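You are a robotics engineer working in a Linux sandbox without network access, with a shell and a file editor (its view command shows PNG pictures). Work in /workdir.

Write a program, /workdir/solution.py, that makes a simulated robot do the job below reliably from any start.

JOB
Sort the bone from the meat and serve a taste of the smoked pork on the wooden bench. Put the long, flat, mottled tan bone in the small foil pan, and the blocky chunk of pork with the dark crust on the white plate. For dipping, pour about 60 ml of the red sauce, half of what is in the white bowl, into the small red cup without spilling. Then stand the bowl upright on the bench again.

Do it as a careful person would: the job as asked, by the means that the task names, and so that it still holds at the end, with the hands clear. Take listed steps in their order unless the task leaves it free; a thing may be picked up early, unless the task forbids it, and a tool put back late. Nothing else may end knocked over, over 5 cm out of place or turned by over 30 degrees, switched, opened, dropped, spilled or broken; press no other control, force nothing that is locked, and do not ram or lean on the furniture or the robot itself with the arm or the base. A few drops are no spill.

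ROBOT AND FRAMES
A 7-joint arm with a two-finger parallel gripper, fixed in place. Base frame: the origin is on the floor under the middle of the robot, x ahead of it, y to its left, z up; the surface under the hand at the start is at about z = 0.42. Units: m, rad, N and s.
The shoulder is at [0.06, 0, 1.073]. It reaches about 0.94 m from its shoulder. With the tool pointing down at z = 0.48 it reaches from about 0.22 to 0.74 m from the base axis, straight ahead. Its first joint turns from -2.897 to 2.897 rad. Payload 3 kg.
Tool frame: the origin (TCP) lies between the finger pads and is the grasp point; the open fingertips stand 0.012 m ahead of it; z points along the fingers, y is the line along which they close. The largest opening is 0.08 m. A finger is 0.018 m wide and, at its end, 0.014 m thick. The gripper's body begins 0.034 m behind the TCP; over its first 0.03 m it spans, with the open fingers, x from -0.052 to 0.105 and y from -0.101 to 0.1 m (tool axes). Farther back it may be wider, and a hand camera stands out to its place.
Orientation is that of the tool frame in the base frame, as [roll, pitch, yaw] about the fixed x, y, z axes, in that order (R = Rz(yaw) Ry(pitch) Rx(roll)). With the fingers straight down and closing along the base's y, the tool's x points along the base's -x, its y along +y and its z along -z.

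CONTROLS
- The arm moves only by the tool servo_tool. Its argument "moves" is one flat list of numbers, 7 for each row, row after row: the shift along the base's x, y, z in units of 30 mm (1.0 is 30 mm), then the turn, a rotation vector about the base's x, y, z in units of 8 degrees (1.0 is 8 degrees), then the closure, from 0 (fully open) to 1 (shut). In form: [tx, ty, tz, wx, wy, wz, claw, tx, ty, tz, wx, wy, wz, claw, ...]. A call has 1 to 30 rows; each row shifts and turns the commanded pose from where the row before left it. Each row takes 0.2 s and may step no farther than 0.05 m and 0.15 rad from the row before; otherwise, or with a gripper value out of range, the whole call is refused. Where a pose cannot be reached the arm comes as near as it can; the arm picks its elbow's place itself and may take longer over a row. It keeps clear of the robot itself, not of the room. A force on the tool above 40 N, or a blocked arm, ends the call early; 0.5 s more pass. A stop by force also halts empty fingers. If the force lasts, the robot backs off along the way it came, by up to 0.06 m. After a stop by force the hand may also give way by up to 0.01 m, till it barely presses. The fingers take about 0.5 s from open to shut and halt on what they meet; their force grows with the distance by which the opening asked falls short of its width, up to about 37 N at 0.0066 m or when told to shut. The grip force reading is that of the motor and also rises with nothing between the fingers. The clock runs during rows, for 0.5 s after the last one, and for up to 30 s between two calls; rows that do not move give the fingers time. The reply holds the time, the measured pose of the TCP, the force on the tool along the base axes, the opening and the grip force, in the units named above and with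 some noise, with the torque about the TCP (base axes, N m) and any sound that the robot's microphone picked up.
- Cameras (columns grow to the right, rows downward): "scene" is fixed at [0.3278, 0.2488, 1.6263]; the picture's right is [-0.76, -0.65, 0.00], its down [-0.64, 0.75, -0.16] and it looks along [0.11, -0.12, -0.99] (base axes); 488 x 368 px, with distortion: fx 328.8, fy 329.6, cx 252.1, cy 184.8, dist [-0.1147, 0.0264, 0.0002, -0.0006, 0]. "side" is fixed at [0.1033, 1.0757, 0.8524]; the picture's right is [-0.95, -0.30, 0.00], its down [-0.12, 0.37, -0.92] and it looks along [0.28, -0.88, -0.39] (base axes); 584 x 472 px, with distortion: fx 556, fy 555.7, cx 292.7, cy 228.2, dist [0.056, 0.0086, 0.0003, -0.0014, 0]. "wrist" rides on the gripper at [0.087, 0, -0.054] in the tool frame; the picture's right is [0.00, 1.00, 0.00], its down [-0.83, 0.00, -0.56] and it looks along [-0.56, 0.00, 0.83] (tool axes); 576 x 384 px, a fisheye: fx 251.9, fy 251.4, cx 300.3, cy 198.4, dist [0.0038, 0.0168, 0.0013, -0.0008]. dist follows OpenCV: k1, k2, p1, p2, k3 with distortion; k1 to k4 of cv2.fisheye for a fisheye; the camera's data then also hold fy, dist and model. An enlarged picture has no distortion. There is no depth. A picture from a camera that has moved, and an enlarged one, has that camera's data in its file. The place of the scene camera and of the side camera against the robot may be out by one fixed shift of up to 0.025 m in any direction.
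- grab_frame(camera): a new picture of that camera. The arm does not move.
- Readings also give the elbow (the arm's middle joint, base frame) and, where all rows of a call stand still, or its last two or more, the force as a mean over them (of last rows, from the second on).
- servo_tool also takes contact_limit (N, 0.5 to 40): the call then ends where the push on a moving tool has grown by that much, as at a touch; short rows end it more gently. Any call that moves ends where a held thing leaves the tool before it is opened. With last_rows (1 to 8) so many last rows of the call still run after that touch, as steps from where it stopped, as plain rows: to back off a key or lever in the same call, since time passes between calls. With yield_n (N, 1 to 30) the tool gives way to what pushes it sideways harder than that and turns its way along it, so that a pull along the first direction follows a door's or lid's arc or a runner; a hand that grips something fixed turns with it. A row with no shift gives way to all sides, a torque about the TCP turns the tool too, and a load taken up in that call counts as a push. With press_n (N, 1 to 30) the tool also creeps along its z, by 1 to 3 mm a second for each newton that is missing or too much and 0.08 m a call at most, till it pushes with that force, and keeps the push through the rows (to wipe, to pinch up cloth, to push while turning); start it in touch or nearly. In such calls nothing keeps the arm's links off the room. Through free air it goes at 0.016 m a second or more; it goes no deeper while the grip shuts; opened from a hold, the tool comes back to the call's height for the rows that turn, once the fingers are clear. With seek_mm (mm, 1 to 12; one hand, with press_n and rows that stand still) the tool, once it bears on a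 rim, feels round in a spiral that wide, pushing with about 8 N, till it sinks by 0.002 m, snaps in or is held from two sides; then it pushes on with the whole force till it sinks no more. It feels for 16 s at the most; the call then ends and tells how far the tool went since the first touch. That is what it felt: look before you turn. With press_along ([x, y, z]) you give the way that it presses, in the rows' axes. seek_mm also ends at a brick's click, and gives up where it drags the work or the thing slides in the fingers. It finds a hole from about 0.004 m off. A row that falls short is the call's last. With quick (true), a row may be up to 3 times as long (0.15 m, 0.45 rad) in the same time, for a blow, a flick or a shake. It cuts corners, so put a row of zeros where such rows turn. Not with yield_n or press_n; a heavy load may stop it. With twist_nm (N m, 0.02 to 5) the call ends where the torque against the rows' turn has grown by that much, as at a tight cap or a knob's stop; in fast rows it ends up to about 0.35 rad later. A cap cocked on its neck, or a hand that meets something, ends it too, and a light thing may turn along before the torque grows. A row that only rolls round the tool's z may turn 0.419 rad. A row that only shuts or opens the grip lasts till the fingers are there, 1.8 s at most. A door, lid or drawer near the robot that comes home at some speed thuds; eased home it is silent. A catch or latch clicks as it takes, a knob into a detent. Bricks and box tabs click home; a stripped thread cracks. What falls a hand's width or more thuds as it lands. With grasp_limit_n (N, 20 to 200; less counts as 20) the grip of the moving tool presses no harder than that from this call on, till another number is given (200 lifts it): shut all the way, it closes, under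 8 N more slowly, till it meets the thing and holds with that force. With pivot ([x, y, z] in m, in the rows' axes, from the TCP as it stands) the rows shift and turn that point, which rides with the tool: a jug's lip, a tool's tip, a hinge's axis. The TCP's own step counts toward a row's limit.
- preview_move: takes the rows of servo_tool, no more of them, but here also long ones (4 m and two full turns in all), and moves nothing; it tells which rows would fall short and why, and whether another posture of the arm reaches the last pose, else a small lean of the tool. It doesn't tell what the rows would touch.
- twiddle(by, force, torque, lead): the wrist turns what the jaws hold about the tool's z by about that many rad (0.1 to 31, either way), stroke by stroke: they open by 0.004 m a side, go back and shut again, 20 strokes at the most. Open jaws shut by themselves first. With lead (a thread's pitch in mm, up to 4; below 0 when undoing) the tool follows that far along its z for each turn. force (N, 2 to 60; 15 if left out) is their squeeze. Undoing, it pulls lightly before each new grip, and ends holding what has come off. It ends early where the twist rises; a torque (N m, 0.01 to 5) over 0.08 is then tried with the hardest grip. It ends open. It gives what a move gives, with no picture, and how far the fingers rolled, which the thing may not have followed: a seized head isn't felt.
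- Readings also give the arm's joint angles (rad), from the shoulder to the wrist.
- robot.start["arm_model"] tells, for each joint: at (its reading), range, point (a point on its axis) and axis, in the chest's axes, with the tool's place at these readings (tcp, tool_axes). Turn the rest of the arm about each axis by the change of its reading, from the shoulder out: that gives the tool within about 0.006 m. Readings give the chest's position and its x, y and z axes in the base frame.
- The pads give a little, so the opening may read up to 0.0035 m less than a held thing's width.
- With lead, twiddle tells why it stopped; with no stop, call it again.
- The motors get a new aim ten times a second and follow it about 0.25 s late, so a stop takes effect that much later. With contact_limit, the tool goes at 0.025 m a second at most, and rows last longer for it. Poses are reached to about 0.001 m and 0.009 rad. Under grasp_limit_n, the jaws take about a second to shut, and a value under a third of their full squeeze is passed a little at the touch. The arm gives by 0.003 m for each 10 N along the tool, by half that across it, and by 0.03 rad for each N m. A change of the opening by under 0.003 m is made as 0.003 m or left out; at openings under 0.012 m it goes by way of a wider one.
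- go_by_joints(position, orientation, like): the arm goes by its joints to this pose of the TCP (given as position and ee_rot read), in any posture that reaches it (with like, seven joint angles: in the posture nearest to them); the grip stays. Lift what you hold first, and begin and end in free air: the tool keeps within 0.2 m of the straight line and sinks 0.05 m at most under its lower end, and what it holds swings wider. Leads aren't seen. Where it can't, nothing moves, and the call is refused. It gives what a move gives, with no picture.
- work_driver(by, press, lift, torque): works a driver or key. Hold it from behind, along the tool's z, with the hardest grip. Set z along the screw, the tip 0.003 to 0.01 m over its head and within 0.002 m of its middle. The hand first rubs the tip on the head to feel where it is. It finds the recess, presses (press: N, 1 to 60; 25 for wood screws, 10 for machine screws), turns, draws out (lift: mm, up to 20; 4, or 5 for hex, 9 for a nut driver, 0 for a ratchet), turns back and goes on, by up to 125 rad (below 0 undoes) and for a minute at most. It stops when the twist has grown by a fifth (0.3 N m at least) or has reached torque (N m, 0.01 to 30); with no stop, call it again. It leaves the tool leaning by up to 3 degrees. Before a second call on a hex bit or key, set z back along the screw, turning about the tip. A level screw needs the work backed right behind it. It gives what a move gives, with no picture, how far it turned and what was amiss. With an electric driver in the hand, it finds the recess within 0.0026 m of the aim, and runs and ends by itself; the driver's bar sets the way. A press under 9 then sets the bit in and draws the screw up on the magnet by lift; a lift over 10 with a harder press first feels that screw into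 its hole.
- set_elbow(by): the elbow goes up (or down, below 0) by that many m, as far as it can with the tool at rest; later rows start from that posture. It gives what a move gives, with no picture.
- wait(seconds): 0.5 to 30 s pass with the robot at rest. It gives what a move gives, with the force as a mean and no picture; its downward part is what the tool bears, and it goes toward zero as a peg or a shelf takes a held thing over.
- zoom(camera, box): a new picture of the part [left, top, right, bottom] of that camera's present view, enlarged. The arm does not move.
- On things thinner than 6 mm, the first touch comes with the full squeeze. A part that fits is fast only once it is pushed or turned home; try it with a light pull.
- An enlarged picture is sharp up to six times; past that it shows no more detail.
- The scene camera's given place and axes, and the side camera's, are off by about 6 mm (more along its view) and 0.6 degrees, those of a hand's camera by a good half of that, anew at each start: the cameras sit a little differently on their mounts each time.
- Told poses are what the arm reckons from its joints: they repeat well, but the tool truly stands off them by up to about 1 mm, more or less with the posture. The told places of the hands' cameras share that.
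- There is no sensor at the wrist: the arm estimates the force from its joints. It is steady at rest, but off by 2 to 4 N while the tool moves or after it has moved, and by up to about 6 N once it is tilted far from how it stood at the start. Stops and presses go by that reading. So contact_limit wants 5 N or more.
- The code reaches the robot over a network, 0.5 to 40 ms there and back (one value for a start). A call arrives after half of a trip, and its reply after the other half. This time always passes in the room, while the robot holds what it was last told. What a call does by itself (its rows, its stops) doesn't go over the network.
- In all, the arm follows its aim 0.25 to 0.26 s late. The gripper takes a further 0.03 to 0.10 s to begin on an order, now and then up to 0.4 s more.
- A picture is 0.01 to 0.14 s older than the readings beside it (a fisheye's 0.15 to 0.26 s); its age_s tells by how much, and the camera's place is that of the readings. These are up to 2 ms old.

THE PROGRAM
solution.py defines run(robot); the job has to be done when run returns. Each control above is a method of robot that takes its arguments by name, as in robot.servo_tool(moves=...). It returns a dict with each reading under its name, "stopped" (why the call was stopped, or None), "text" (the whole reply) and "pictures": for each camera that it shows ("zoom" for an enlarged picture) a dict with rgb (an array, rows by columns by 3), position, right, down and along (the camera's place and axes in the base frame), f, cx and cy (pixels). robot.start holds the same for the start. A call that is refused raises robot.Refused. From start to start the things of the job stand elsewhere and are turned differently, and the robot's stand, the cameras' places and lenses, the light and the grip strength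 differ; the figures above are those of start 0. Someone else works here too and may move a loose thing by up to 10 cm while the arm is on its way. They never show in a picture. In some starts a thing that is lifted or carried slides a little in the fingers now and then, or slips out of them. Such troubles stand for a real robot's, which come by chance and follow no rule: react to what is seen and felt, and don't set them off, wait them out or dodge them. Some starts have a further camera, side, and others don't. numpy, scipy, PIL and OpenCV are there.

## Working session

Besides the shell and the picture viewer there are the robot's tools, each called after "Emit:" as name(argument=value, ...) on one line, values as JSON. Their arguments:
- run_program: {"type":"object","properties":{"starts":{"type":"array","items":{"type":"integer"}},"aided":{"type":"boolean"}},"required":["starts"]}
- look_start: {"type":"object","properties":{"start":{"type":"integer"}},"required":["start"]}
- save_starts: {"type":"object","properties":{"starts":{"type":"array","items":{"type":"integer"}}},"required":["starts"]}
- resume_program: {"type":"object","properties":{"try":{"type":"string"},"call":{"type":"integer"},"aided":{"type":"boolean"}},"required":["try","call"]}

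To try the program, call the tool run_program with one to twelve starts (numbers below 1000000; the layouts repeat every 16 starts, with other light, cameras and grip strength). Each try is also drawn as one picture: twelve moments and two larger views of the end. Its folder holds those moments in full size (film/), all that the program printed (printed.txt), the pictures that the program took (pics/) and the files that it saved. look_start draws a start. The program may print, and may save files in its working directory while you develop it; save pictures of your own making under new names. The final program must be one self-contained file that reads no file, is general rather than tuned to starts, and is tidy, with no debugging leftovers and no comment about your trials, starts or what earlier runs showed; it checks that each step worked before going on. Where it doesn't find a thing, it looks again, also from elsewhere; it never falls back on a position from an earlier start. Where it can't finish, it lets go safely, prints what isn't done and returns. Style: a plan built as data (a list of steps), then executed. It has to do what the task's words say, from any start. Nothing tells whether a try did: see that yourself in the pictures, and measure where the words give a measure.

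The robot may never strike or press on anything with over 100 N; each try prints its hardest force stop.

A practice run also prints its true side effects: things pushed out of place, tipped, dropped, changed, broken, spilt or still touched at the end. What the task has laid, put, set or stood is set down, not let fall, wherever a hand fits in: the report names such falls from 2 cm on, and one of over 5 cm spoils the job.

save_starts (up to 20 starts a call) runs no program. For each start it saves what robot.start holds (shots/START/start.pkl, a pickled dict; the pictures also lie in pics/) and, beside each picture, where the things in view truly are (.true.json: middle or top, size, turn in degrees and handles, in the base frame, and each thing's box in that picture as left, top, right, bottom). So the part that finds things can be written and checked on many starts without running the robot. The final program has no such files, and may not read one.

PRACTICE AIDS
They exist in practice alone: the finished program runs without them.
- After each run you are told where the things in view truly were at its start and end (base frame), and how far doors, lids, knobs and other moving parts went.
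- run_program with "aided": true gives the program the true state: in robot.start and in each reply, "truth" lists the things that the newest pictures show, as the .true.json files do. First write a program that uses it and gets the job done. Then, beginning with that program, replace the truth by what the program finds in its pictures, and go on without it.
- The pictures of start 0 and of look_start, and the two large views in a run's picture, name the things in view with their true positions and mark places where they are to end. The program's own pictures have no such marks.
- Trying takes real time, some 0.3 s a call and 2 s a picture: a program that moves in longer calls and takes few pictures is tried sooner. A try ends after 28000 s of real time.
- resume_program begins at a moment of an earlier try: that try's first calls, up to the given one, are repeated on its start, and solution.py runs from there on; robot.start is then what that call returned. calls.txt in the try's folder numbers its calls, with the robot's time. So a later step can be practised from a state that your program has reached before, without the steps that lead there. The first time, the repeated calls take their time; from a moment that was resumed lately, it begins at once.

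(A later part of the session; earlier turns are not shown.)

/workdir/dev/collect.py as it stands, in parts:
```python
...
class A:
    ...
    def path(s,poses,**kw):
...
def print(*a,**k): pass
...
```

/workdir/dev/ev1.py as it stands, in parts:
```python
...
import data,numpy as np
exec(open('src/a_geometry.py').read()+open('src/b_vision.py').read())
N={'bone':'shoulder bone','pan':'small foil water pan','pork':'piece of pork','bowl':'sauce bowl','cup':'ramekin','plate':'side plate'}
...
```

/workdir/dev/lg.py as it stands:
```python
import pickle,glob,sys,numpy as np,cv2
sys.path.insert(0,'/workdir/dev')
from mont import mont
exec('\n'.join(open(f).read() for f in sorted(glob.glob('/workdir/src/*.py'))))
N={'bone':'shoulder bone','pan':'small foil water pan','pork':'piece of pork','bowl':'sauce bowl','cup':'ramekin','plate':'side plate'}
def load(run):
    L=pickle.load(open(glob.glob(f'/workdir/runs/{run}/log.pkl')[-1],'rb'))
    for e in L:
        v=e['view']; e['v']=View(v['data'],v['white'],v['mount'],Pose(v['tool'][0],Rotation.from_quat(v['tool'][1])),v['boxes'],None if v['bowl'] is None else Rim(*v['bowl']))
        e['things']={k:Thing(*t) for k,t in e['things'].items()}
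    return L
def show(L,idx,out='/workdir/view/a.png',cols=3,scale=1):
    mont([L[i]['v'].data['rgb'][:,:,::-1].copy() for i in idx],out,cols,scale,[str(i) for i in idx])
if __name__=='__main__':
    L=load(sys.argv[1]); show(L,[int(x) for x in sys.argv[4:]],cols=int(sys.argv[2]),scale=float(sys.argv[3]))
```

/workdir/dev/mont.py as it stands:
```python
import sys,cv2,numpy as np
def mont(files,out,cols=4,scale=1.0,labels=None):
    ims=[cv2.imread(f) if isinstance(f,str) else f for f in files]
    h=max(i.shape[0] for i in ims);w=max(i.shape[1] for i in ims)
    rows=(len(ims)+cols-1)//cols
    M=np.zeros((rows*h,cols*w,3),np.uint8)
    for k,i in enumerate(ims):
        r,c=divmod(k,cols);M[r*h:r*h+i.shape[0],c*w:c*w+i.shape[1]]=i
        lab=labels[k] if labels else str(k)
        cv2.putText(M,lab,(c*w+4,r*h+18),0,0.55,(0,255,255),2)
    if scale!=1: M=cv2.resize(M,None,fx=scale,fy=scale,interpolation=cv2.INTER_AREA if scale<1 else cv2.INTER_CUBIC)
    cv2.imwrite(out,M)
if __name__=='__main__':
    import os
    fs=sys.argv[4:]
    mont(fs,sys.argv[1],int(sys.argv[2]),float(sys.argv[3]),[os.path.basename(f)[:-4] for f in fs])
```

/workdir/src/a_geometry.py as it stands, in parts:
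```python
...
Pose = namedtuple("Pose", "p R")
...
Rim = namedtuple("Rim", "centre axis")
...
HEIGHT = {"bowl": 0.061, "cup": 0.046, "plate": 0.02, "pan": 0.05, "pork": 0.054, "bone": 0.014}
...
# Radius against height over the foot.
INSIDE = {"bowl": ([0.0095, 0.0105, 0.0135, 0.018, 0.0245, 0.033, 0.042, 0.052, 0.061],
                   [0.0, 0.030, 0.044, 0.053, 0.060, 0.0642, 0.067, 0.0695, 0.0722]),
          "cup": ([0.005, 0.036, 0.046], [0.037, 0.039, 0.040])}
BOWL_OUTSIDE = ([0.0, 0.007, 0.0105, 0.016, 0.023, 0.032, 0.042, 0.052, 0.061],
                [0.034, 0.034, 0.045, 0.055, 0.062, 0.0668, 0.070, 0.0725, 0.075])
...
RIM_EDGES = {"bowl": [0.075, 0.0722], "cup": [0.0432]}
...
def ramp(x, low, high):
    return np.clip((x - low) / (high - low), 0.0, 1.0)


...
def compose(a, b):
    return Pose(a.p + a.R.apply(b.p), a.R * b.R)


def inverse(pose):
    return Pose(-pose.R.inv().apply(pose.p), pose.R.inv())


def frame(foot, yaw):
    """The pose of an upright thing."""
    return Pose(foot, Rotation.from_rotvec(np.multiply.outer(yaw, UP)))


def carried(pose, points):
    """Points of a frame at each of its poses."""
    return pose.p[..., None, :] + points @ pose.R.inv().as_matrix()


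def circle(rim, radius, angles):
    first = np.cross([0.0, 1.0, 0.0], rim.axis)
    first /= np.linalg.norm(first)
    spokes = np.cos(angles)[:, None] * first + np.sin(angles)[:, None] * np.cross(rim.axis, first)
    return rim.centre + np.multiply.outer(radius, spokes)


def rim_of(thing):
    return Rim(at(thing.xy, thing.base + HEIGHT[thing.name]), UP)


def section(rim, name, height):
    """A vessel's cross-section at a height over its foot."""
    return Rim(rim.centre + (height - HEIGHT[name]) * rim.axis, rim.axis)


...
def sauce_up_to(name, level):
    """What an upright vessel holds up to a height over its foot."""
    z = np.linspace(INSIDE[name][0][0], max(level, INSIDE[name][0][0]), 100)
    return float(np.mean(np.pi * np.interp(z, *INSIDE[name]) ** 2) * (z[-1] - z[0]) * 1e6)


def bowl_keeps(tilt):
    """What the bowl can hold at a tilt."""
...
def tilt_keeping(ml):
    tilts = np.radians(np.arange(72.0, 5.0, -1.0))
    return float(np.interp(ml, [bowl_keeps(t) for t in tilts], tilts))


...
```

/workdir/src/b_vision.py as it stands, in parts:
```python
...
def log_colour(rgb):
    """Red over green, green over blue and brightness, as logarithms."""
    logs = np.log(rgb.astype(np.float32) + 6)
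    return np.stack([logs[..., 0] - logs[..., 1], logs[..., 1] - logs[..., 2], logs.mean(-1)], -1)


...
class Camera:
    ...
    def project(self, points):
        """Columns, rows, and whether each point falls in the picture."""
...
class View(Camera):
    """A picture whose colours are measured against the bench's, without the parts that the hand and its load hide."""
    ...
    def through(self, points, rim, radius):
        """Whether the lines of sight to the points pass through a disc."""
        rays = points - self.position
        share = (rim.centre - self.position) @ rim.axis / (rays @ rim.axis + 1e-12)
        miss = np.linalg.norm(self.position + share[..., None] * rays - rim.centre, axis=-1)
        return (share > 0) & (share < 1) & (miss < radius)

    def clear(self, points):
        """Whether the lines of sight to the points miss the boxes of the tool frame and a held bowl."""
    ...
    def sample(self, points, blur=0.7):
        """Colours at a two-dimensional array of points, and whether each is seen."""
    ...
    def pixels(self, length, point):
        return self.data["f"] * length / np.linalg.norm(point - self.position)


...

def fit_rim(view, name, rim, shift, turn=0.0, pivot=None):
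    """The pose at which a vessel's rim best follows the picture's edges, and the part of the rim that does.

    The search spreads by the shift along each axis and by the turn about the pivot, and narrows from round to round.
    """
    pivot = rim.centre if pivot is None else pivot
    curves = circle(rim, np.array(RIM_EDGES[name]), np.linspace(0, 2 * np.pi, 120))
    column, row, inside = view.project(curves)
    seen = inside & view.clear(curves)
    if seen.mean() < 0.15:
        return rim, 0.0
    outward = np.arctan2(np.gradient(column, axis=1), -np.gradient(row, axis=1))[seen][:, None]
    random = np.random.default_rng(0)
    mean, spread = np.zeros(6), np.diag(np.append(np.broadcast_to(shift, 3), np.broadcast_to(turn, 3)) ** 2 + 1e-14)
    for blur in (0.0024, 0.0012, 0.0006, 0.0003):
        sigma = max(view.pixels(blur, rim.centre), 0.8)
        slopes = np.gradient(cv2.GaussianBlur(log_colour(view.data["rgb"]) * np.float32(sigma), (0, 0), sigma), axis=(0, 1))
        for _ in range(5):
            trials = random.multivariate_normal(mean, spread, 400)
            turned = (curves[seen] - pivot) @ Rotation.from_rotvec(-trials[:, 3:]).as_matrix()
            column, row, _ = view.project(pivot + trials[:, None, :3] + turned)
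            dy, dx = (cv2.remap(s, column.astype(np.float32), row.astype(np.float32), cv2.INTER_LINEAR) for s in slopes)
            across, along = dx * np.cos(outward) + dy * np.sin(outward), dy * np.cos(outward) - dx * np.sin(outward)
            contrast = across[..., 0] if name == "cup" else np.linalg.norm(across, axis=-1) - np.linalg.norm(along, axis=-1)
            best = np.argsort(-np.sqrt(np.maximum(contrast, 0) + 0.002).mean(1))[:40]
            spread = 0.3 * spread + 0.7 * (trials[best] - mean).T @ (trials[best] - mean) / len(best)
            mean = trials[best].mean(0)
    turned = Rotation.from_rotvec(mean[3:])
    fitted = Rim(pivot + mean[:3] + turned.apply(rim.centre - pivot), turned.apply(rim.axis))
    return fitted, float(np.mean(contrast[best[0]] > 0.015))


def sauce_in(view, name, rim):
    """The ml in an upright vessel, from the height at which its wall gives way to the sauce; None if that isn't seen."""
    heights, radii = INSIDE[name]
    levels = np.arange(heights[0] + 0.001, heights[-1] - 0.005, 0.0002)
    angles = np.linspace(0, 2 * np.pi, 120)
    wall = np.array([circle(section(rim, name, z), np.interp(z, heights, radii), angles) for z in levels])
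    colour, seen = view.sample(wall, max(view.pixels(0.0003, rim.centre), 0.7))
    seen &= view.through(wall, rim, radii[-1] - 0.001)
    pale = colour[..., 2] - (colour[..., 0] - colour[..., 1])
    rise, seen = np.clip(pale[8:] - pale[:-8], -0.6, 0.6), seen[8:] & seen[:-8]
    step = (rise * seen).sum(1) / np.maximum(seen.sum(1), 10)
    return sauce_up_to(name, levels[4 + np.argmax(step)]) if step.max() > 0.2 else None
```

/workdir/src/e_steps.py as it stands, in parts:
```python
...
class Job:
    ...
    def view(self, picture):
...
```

```bash
cd /workdir && python3 - <<'E'
import re
def sub(f,a,b):
    s=open(f).read(); assert s.count(a)==1,(f,a,s.count(a)); open(f,'w').write(s.replace(a,b))
sub('src/a_geometry.py','''INSIDE = {"bowl": ([0.0095, 0.0105, 0.0135, 0.018, 0.0245, 0.033, 0.042, 0.052, 0.061],
                   [0.0, 0.030, 0.044, 0.053, 0.060, 0.0642, 0.067, 0.0695, 0.0722]),
          "cup": ([0.005, 0.036, 0.046], [0.037, 0.039, 0.040])}''','''INSIDE = {"bowl": ([0.0085, 0.0095, 0.011, 0.0132, 0.0164, 0.021, 0.0246, 0.033, 0.042, 0.061],
                   [0.0, 0.028, 0.036, 0.044, 0.051, 0.0565, 0.0593, 0.0645, 0.068, 0.0722]),
          "cup": ([0.006, 0.046], [0.0382, 0.039])}
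BRIM = {"bowl": 0.045, "cup": 0.033}  # the highest sauce level to look for; over it the cup has a ledge''')
s=open('src/b_vision.py').read()
i=s.index('def fit_rim')
s=s[:i]+'''def fit_rim(view, name, rim, shift, turn=0.0, pivot=None):
    """The pose at which a vessel's rim best follows the picture's edges, and how well it does, from 0 to 1.

    The search spreads by the shift along the pivot's axes and by the turn about them, and narrows from round to round.
    """
    pivot = pivot or frame(rim.centre, 0.0)
    curves = circle(rim, np.array(RIM_EDGES[name]), np.linspace(0, 2 * np.pi, 120))
    column, row, inside = view.project(curves)
    seen = (inside & view.clear(curves)).all(0)
    if seen.mean() < 0.15:
        return rim, 0.0
    outward = np.arctan2(np.gradient(column, axis=1), -np.gradient(row, axis=1))[:, seen].reshape(-1, 1)
    points = carried(inverse(pivot), curves[:, seen].reshape(-1, 3))
    random = np.random.default_rng(0)
    mean, spread = np.zeros(6), np.diag(np.append(np.broadcast_to(shift, 3), np.broadcast_to(turn, 3)) ** 2 + 1e-14)
    for blur in (0.0024, 0.0012, 0.0006, 0.0003):
        sigma = max(view.pixels(blur, rim.centre), 0.8)
        slopes = np.gradient(cv2.GaussianBlur(log_colour(view.data["rgb"]) * np.float32(sigma), (0, 0), sigma), axis=(0, 1))
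        for _ in range(5):
            trials = random.multivariate_normal(mean, spread, 400)
            column, row, _ = view.project(carried(compose(pivot, Pose(trials[:, :3], Rotation.from_rotvec(trials[:, 3:]))), points))
            dy, dx = (cv2.remap(s, column.astype(np.float32), row.astype(np.float32), cv2.INTER_LINEAR) for s in slopes)
            across, along = dx * np.cos(outward) + dy * np.sin(outward), dy * np.cos(outward) - dx * np.sin(outward)
            contrast = across[..., 0] if name == "cup" else np.linalg.norm(across, axis=-1) - np.linalg.norm(along, axis=-1)
            best = np.argsort(-np.sqrt(np.maximum(contrast, 0) + 0.002).mean(1))[:40]
            spread = 0.3 * spread + 0.7 * (trials[best] - mean).T @ (trials[best] - mean) / len(best)
            mean = trials[best].mean(0)
    moved = compose(compose(pivot, Pose(mean[:3], Rotation.from_rotvec(mean[3:]))), inverse(pivot))
    fit = ramp(contrast[best[0]].reshape(len(curves), -1).max(0), 0.005, 0.025).mean()
    return Rim(moved.p + moved.R.apply(rim.centre), moved.R.apply(rim.axis)), float(fit)


def sauce_in(view, name, rim):
    """The ml in an upright vessel, from the height at which its wall gives way to the sauce; None if that isn't seen."""
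    heights, radii = INSIDE[name]
    levels = np.arange(heights[0] - 0.002, BRIM[name] + 0.002, 0.0002)
    angles = np.linspace(0, 2 * np.pi, 240)
    wall = np.array([circle(section(rim, name, z), np.interp(z, heights, radii), angles) for z in levels])
    colour, seen = view.sample(wall, max(view.pixels(0.0003, rim.centre), 0.7))
    seen &= view.through(wall, rim, radii[-1] - 0.001)
    pale = cv2.blur(colour[..., 2] - 2 * (colour[..., 0] - colour[..., 1]), (1, 7))
    rise, seen = np.clip(pale[10:] - pale[:-10], -0.6, 0.6), seen[10:] & seen[:-10]
    step = cv2.blur((rise * seen).sum(1) / np.maximum(seen.sum(1), 40), (1, 5)).ravel()
    return sauce_up_to(name, levels[5 + np.argmax(step)]) if step.max() > 0.15 else None
'''
open('src/b_vision.py','w').write(s)
E
cat > dev/ev4.py <<'E'
import sys,time;sys.path.insert(0,'dev')
from lg import *
print([round(bowl_keeps(np.radians(t))) for t in [35,39,40.8,42.3,44.5,46.5,50.5,55.5,64,71]],np.degrees(tilt_keeping(120)),sauce_up_to('bowl',.0246))
L=load('008_start18')
o=[]
for i in [5,7,9,26, 35, 44, 53, 62, 71, 80, 89, 98, 107, 116, 125, 134, 143, 152, 161]:
    v=L[i]['v']; rim,q=fit_rim(v,'cup',rim_of(L[i]['things']['cup']),[.002,.002,.005]); r=sauce_in(v,'cup',rim); o.append(None if r is None else round(r))
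print(o)
for run in ('008_start18','008_start19','007_start0'):
  L=load(run)
  for i,e in enumerate(L[:100]):
    v=e['v']
    if v.bowl is None and not v.data.get('model') and 'bowl' in e['things']:
        rim,q=fit_rim(v,'bowl',rim_of(e['things']['bowl']),[.002,.002,.005]); 
        if q>0: print(run,i,'standing',round(q,2),sauce_in(v,'bowl',rim))
    if v.bowl is None or not v.data.get('model') or (i and e['call']==L[i-1]['call']+1): continue
    bare=View(v.data,v.white,e['view']['mount'],v.tool,v.boxes); t=e['truth'][N['bowl']]; o=[]; t0=time.time()
    for k in (1,2.5,5):
        r,q=fit_rim(bare,'bowl',v.bowl,k*np.array([.0012,.0005,.0012]),k*np.array([.02,.03,.012]),v.tool)
        o.append(f"q{q:.2f} d{np.linalg.norm(r.centre-.0305*r.axis-t['centre'])*1e3:4.1f} t{np.degrees(np.arccos(r.axis[2]))-t['tilt']:+4.1f}")
    print(run[-2:],i,*o,f'{time.time()-t0:.1f}s',sep=' | ')
E
python3 dev/ev4.py
```

```text
[100, 75, 65, 58, 49, 42, 29, 17, 5, 1] 32.36118641818402 118.89942353656718
[None, None, None, 27, 29, 30, 31, 46, 57, 66, 68, 78, 86, 97, 110, 122, 126, 129, 129]
008_start18 12 standing 1.0 113.42348352330083
18 | 17 | q0.95 d 2.0 t+0.2 | q0.95 d 2.2 t+0.1 | q0.95 d 2.2 t+0.3 | 0.6s
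18 | 18 | q0.99 d 2.2 t-0.7 | q0.98 d 2.0 t-0.7 | q0.96 d22.3 t-1.9 | 0.6s
18 | 19 | q0.96 d 4.9 t-1.9 | q0.99 d 2.5 t-0.7 | q0.99 d 2.5 t-0.6 | 0.6s
18 | 20 | q1.00 d 1.8 t+0.1 | q1.00 d 1.8 t+0.1 | q1.00 d 1.8 t+0.1 | 0.6s
18 | 23 | q1.00 d 2.3 t+0.0 | q1.00 d 2.3 t+0.0 | q1.00 d 2.3 t+0.0 | 0.6s
18 | 27 | q0.96 d 5.5 t-1.0 | q0.97 d 3.0 t-0.5 | q0.85 d21.6 t+1.8 | 0.6s
18 | 28 | q0.92 d 1.8 t-0.3 | q0.92 d 1.8 t-0.4 | q0.95 d 1.9 t-0.3 | 0.6s
18 | 29 | q0.98 d 2.3 t-0.0 | q0.98 d 2.6 t-0.2 | q0.98 d 2.5 t-0.2 | 0.6s
18 | 32 | q0.94 d 4.0 t+1.0 | q0.99 d 3.2 t+0.8 | q0.99 d 3.2 t+0.8 | 0.6s
18 | 36 | q0.98 d 2.0 t-0.2 | q0.98 d 7.9 t-1.0 | q0.84 d21.6 t+3.4 | 0.6s
18 | 37 | q0.98 d 2.2 t-0.4 | q0.97 d 2.1 t-0.2 | q0.97 d 2.1 t+0.0 | 0.6s
18 | 38 | q0.95 d 1.8 t-0.4 | q0.96 d 1.8 t-0.4 | q0.93 d18.3 t-0.4 | 0.6s
18 | 41 | q1.00 d 2.1 t-0.2 | q1.00 d 2.1 t-0.2 | q1.00 d 2.2 t-0.3 | 0.6s
18 | 45 | q0.98 d 2.3 t+0.8 | q0.96 d 6.5 t-0.4 | q0.85 d20.3 t+3.4 | 0.6s
18 | 46 | q0.97 d 2.1 t+0.2 | q0.94 d23.1 t-2.4 | q0.94 d23.0 t-2.4 | 0.6s
18 | 47 | q0.99 d 2.2 t-0.2 | q0.99 d 2.2 t-0.2 | q0.99 d 2.2 t-0.2 | 0.6s
18 | 50 | q1.00 d 2.0 t-0.7 | q1.00 d 1.5 t-0.4 | q1.00 d 2.0 t-0.7 | 0.6s
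18 | 54 | q0.98 d 5.6 t-1.5 | q0.98 d 3.1 t-1.0 | q0.83 d21.6 t+2.1 | 0.6s
18 | 55 | q0.98 d 2.6 t-0.7 | q0.89 d19.2 t+1.0 | q0.95 d20.4 t-3.5 | 0.6s
18 | 56 | q0.96 d 1.7 t-0.5 | q0.96 d 1.8 t-0.5 | q0.94 d25.6 t-4.8 | 0.6s
18 | 59 | q1.00 d 1.8 t+0.5 | q1.00 d 1.7 t+0.6 | q1.00 d 1.8 t+0.5 | 0.6s
18 | 63 | q0.96 d 7.1 t-1.1 | q0.97 d 7.4 t-1.3 | q0.78 d19.0 t+5.4 | 0.6s
18 | 64 | q1.00 d 2.7 t-0.9 | q1.00 d 2.7 t-0.9 | q1.00 d 2.5 t-0.8 | 0.6s
18 | 65 | q0.99 d 2.2 t-0.6 | q0.99 d 2.1 t-0.6 | q0.99 d 2.1 t-0.6 | 0.6s
18 | 68 | q1.00 d 1.3 t+0.4 | q1.00 d 2.3 t+0.6 | q1.00 d 2.3 t+0.6 | 0.6s
18 | 72 | q0.99 d 5.7 t-1.2 | q0.99 d 4.1 t-1.0 | q0.77 d28.5 t+1.7 | 0.6s
18 | 73 | q0.97 d 2.7 t-0.9 | q0.95 d 2.1 t-0.7 | q0.96 d 2.1 t-0.7 | 0.6s
18 | 74 | q0.98 d 3.5 t-0.6 | q0.98 d 3.5 t-0.6 | q0.98 d 3.5 t-0.6 | 0.6s
18 | 77 | q1.00 d 1.9 t+0.4 | q1.00 d 2.0 t+0.5 | q1.00 d 2.8 t+0.7 | 0.6s
18 | 81 | q1.00 d 2.4 t-0.7 | q0.99 d 2.4 t-0.6 | q0.77 d33.4 t+1.6 | 0.6s
18 | 82 | q0.97 d 3.6 t-1.2 | q0.98 d 3.7 t-1.2 | q0.98 d 3.7 t-1.2 | 0.6s
18 | 83 | q0.96 d 3.8 t-1.1 | q0.95 d 3.8 t-1.1 | q0.95 d 3.9 t-1.1 | 0.6s
18 | 86 | q0.99 d 1.8 t+0.3 | q1.00 d 1.9 t+0.4 | q1.00 d 1.8 t+0.4 | 0.6s
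18 | 90 | q0.98 d 2.5 t+0.1 | q0.98 d 6.0 t-0.6 | q0.79 d32.4 t+2.9 | 0.6s
18 | 91 | q0.97 d 3.6 t-1.1 | q0.97 d 3.6 t-1.2 | q0.97 d 3.6 t-1.1 | 0.6s
18 | 92 | q0.98 d 3.5 t-0.9 | q0.99 d 3.7 t-0.9 | q0.98 d 3.5 t-0.9 | 0.6s
18 | 95 | q0.96 d 2.0 t+0.3 | q0.95 d 2.0 t+0.3 | q0.97 d 3.2 t+0.8 | 0.6s
18 | 99 | q0.97 d 1.6 t+0.4 | q0.98 d 2.4 t-0.1 | q0.80 d34.4 t+3.5 | 0.6s
008_start19 12 standing 1.0 111.25416624497015
19 | 17 | q0.86 d 9.2 t-1.5 | q0.84 d17.0 t-3.4 | q0.83 d17.2 t-3.7 | 0.5s
19 | 18 | q0.99 d 1.8 t-0.4 | q0.89 d20.9 t-2.4 | q0.91 d22.1 t-2.6 | 0.5s
19 | 19 | q1.00 d 1.9 t-0.7 | q0.92 d27.5 t-3.7 | q0.93 d28.0 t-3.5 | 0.5s
19 | 20 | q0.99 d 1.7 t-0.9 | q0.93 d22.5 t-3.4 | q0.93 d23.8 t-4.0 | 0.6s
19 | 23 | q1.00 d 1.1 t-0.9 | q1.00 d 1.2 t-0.9 | q1.00 d 1.1 t-0.9 | 0.6s
19 | 27 | q0.98 d 1.5 t-0.1 | q0.84 d29.3 t+0.7 | q0.82 d25.6 t+0.9 | 0.6s
19 | 28 | q0.98 d 1.2 t-0.1 | q0.93 d22.7 t-3.1 | q0.95 d25.3 t-3.7 | 0.5s
19 | 29 | q0.98 d 1.6 t-0.4 | q0.94 d22.0 t-3.6 | q0.94 d22.5 t-3.6 | 0.6s
19 | 32 | q1.00 d 1.3 t+0.3 | q1.00 d 1.4 t+0.3 | q1.00 d 1.4 t+0.3 | 0.6s
19 | 36 | q0.98 d 2.0 t-0.8 | q0.83 d24.1 t+0.8 | q0.81 d24.4 t+0.7 | 0.6s
19 | 37 | q0.98 d 2.0 t-0.1 | q0.99 d 2.0 t-0.1 | q0.96 d21.1 t-3.4 | 0.6s
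19 | 38 | q0.98 d 2.0 t-1.0 | q0.98 d 2.1 t-1.1 | q0.93 d25.9 t-4.9 | 0.6s
19 | 41 | q1.00 d 1.3 t-0.6 | q1.00 d 1.3 t-0.6 | q1.00 d 1.3 t-0.6 | 0.6s
19 | 45 | q1.00 d 1.3 t-0.1 | q1.00 d 1.3 t-0.1 | q0.81 d27.0 t-0.4 | 0.6s
19 | 46 | q0.97 d 0.9 t-0.3 | q0.97 d 0.8 t-0.3 | q0.97 d25.5 t-3.8 | 0.6s
19 | 47 | q0.98 d 2.4 t-0.2 | q1.00 d 3.9 t-1.1 | q1.00 d 3.9 t-1.1 | 0.6s
19 | 50 | q1.00 d 0.9 t-0.4 | q1.00 d 0.9 t-0.4 | q1.00 d 1.0 t-0.4 | 0.6s
007_start0 29 standing 0.98 111.25416624497015
t0 | 34 | q0.93 d 2.4 t-0.2 | q0.92 d 2.2 t-0.2 | q0.73 d19.8 t-1.2 | 0.6s
t0 | 35 | q1.00 d 2.1 t+0.2 | q1.00 d 2.1 t+0.2 | q0.91 d41.8 t-0.2 | 0.6s
t0 | 37 | q0.98 d 6.4 t-0.3 | q0.96 d37.9 t-1.7 | q0.97 d46.9 t-1.7 | 0.6s
t0 | 38 | q1.00 d 1.7 t-0.4 | q1.00 d 1.7 t-0.4 | q0.92 d28.9 t-3.2 | 0.6s
t0 | 39 | q1.00 d 1.7 t-0.3 | q0.99 d 1.6 t-0.3 | q0.97 d25.0 t-4.6 | 0.6s
t0 | 40 | q0.95 d 6.4 t-1.3 | q0.99 d 1.9 t-0.8 | q0.98 d 2.0 t-0.8 | 0.6s
t0 | 41 | q0.98 d 2.0 t-0.6 | q0.98 d 2.0 t-0.6 | q0.98 d 2.0 t-0.6 | 0.6s
t0 | 42 | q1.00 d 1.4 t-0.4 | q1.00 d 1.4 t-0.4 | q1.00 d 1.5 t-0.4 | 0.6s
t0 | 43 | q1.00 d 2.0 t-0.2 | q1.00 d 2.0 t-0.2 | q1.00 d 2.0 t-0.2 | 0.6s
t0 | 44 | q1.00 d 2.2 t-1.0 | q0.99 d 1.8 t-0.9 | q1.00 d 1.8 t-0.9 | 0.6s
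t0 | 45 | q0.99 d 6.7 t-1.4 | q0.99 d 2.2 t-0.6 | q1.00 d 2.2 t-0.6 | 0.6s
007_start0 47 standing 0.95 30.861658660795413
```

```bash
cd /workdir && python3 - <<'E'
def sub(f,a,b):
    s=open(f).read(); assert s.count(a)==1,(f,a,s.count(a)); open(f,'w').write(s.replace(a,b))
sub('src/a_geometry.py','"cup": ([0.006, 0.046], [0.0382, 0.039])}','"cup": ([0.0078, 0.046], [0.0382, 0.039])}')
sub('src/a_geometry.py','"cup": 0.033}','"cup": 0.0335}')
sub('src/b_vision.py','''def fit_rim(view''','''def bowl_contour(rim, eye, angles):
    """Where the bowl's outer wall turns away from the eye, at each angle."""
    heights = np.linspace(0.009, HEIGHT["bowl"], 80)
    radii = np.polyval(np.polyfit(BOWL_OUTSIDE[0][2:], BOWL_OUTSIDE[1][2:], 4), heights)
    spokes = circle(rim, 1.0, angles) - rim.centre
    wall = np.array([circle(section(rim, "bowl", z), r, angles) for z, r in zip(heights, radii)])
    faces = ((spokes - np.gradient(radii, heights)[:, None, None] * rim.axis) * (eye - wall)).sum(-1) > 0
    return wall[len(heights) - np.maximum(faces.sum(0), 1), np.arange(len(angles))]


def fit_rim(view''')
sub('src/b_vision.py','''    curves = circle(rim, np.array(RIM_EDGES[name]), np.linspace(0, 2 * np.pi, 120))
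''','''    angles = np.linspace(0, 2 * np.pi, 120)
    curves = circle(rim, np.array(RIM_EDGES[name]), angles)
    if name == "bowl":
        curves = np.concatenate([curves, [bowl_contour(rim, view.position, angles)]])
''')
E
python3 - <<'E'
import sys;sys.path.insert(0,'/workdir/dev')
from lg import *
ims=[]
for run,idx in (('008_start18',(20,23,65)),('008_start19',(17,18,23)),('007_start0',(34,35,41))):
  L=load(run)
  for i in idx:
    e=L[i]; v=e['v']; bare=View(v.data,v.white,e['view']['mount'],v.tool,v.boxes)
    r,q=fit_rim(bare,'bowl',v.bowl,2*np.array([.0012,.0005,.0012]),2*np.array([.02,.03,.012]),v.tool)
    im=cv2.resize(v.data['rgb'][:,:,::-1],None,fx=2.2,fy=2.2,interpolation=cv2.INTER_CUBIC)
    an=np.linspace(0,6.283,90)
    for P,col in((circle(r,.075,an),(0,255,0)),(circle(r,.0722,an),(0,255,255)),(bowl_contour(r,v.position,an),(255,0,255))):
        c,w,_=v.project(P)
        for a,b in zip(c,w): cv2.circle(im,(int((a+.5)*2.2),int((b+.5)*2.2)),1,col,-1)
    c0=int(max(0,np.mean(c)*2.2-320)); ims.append(im[200:820,c0:c0+620])
mont(ims,'/workdir/view/a.png',3,1,[str(k) for k in range(9)])
E
```

```text
(no output)
```

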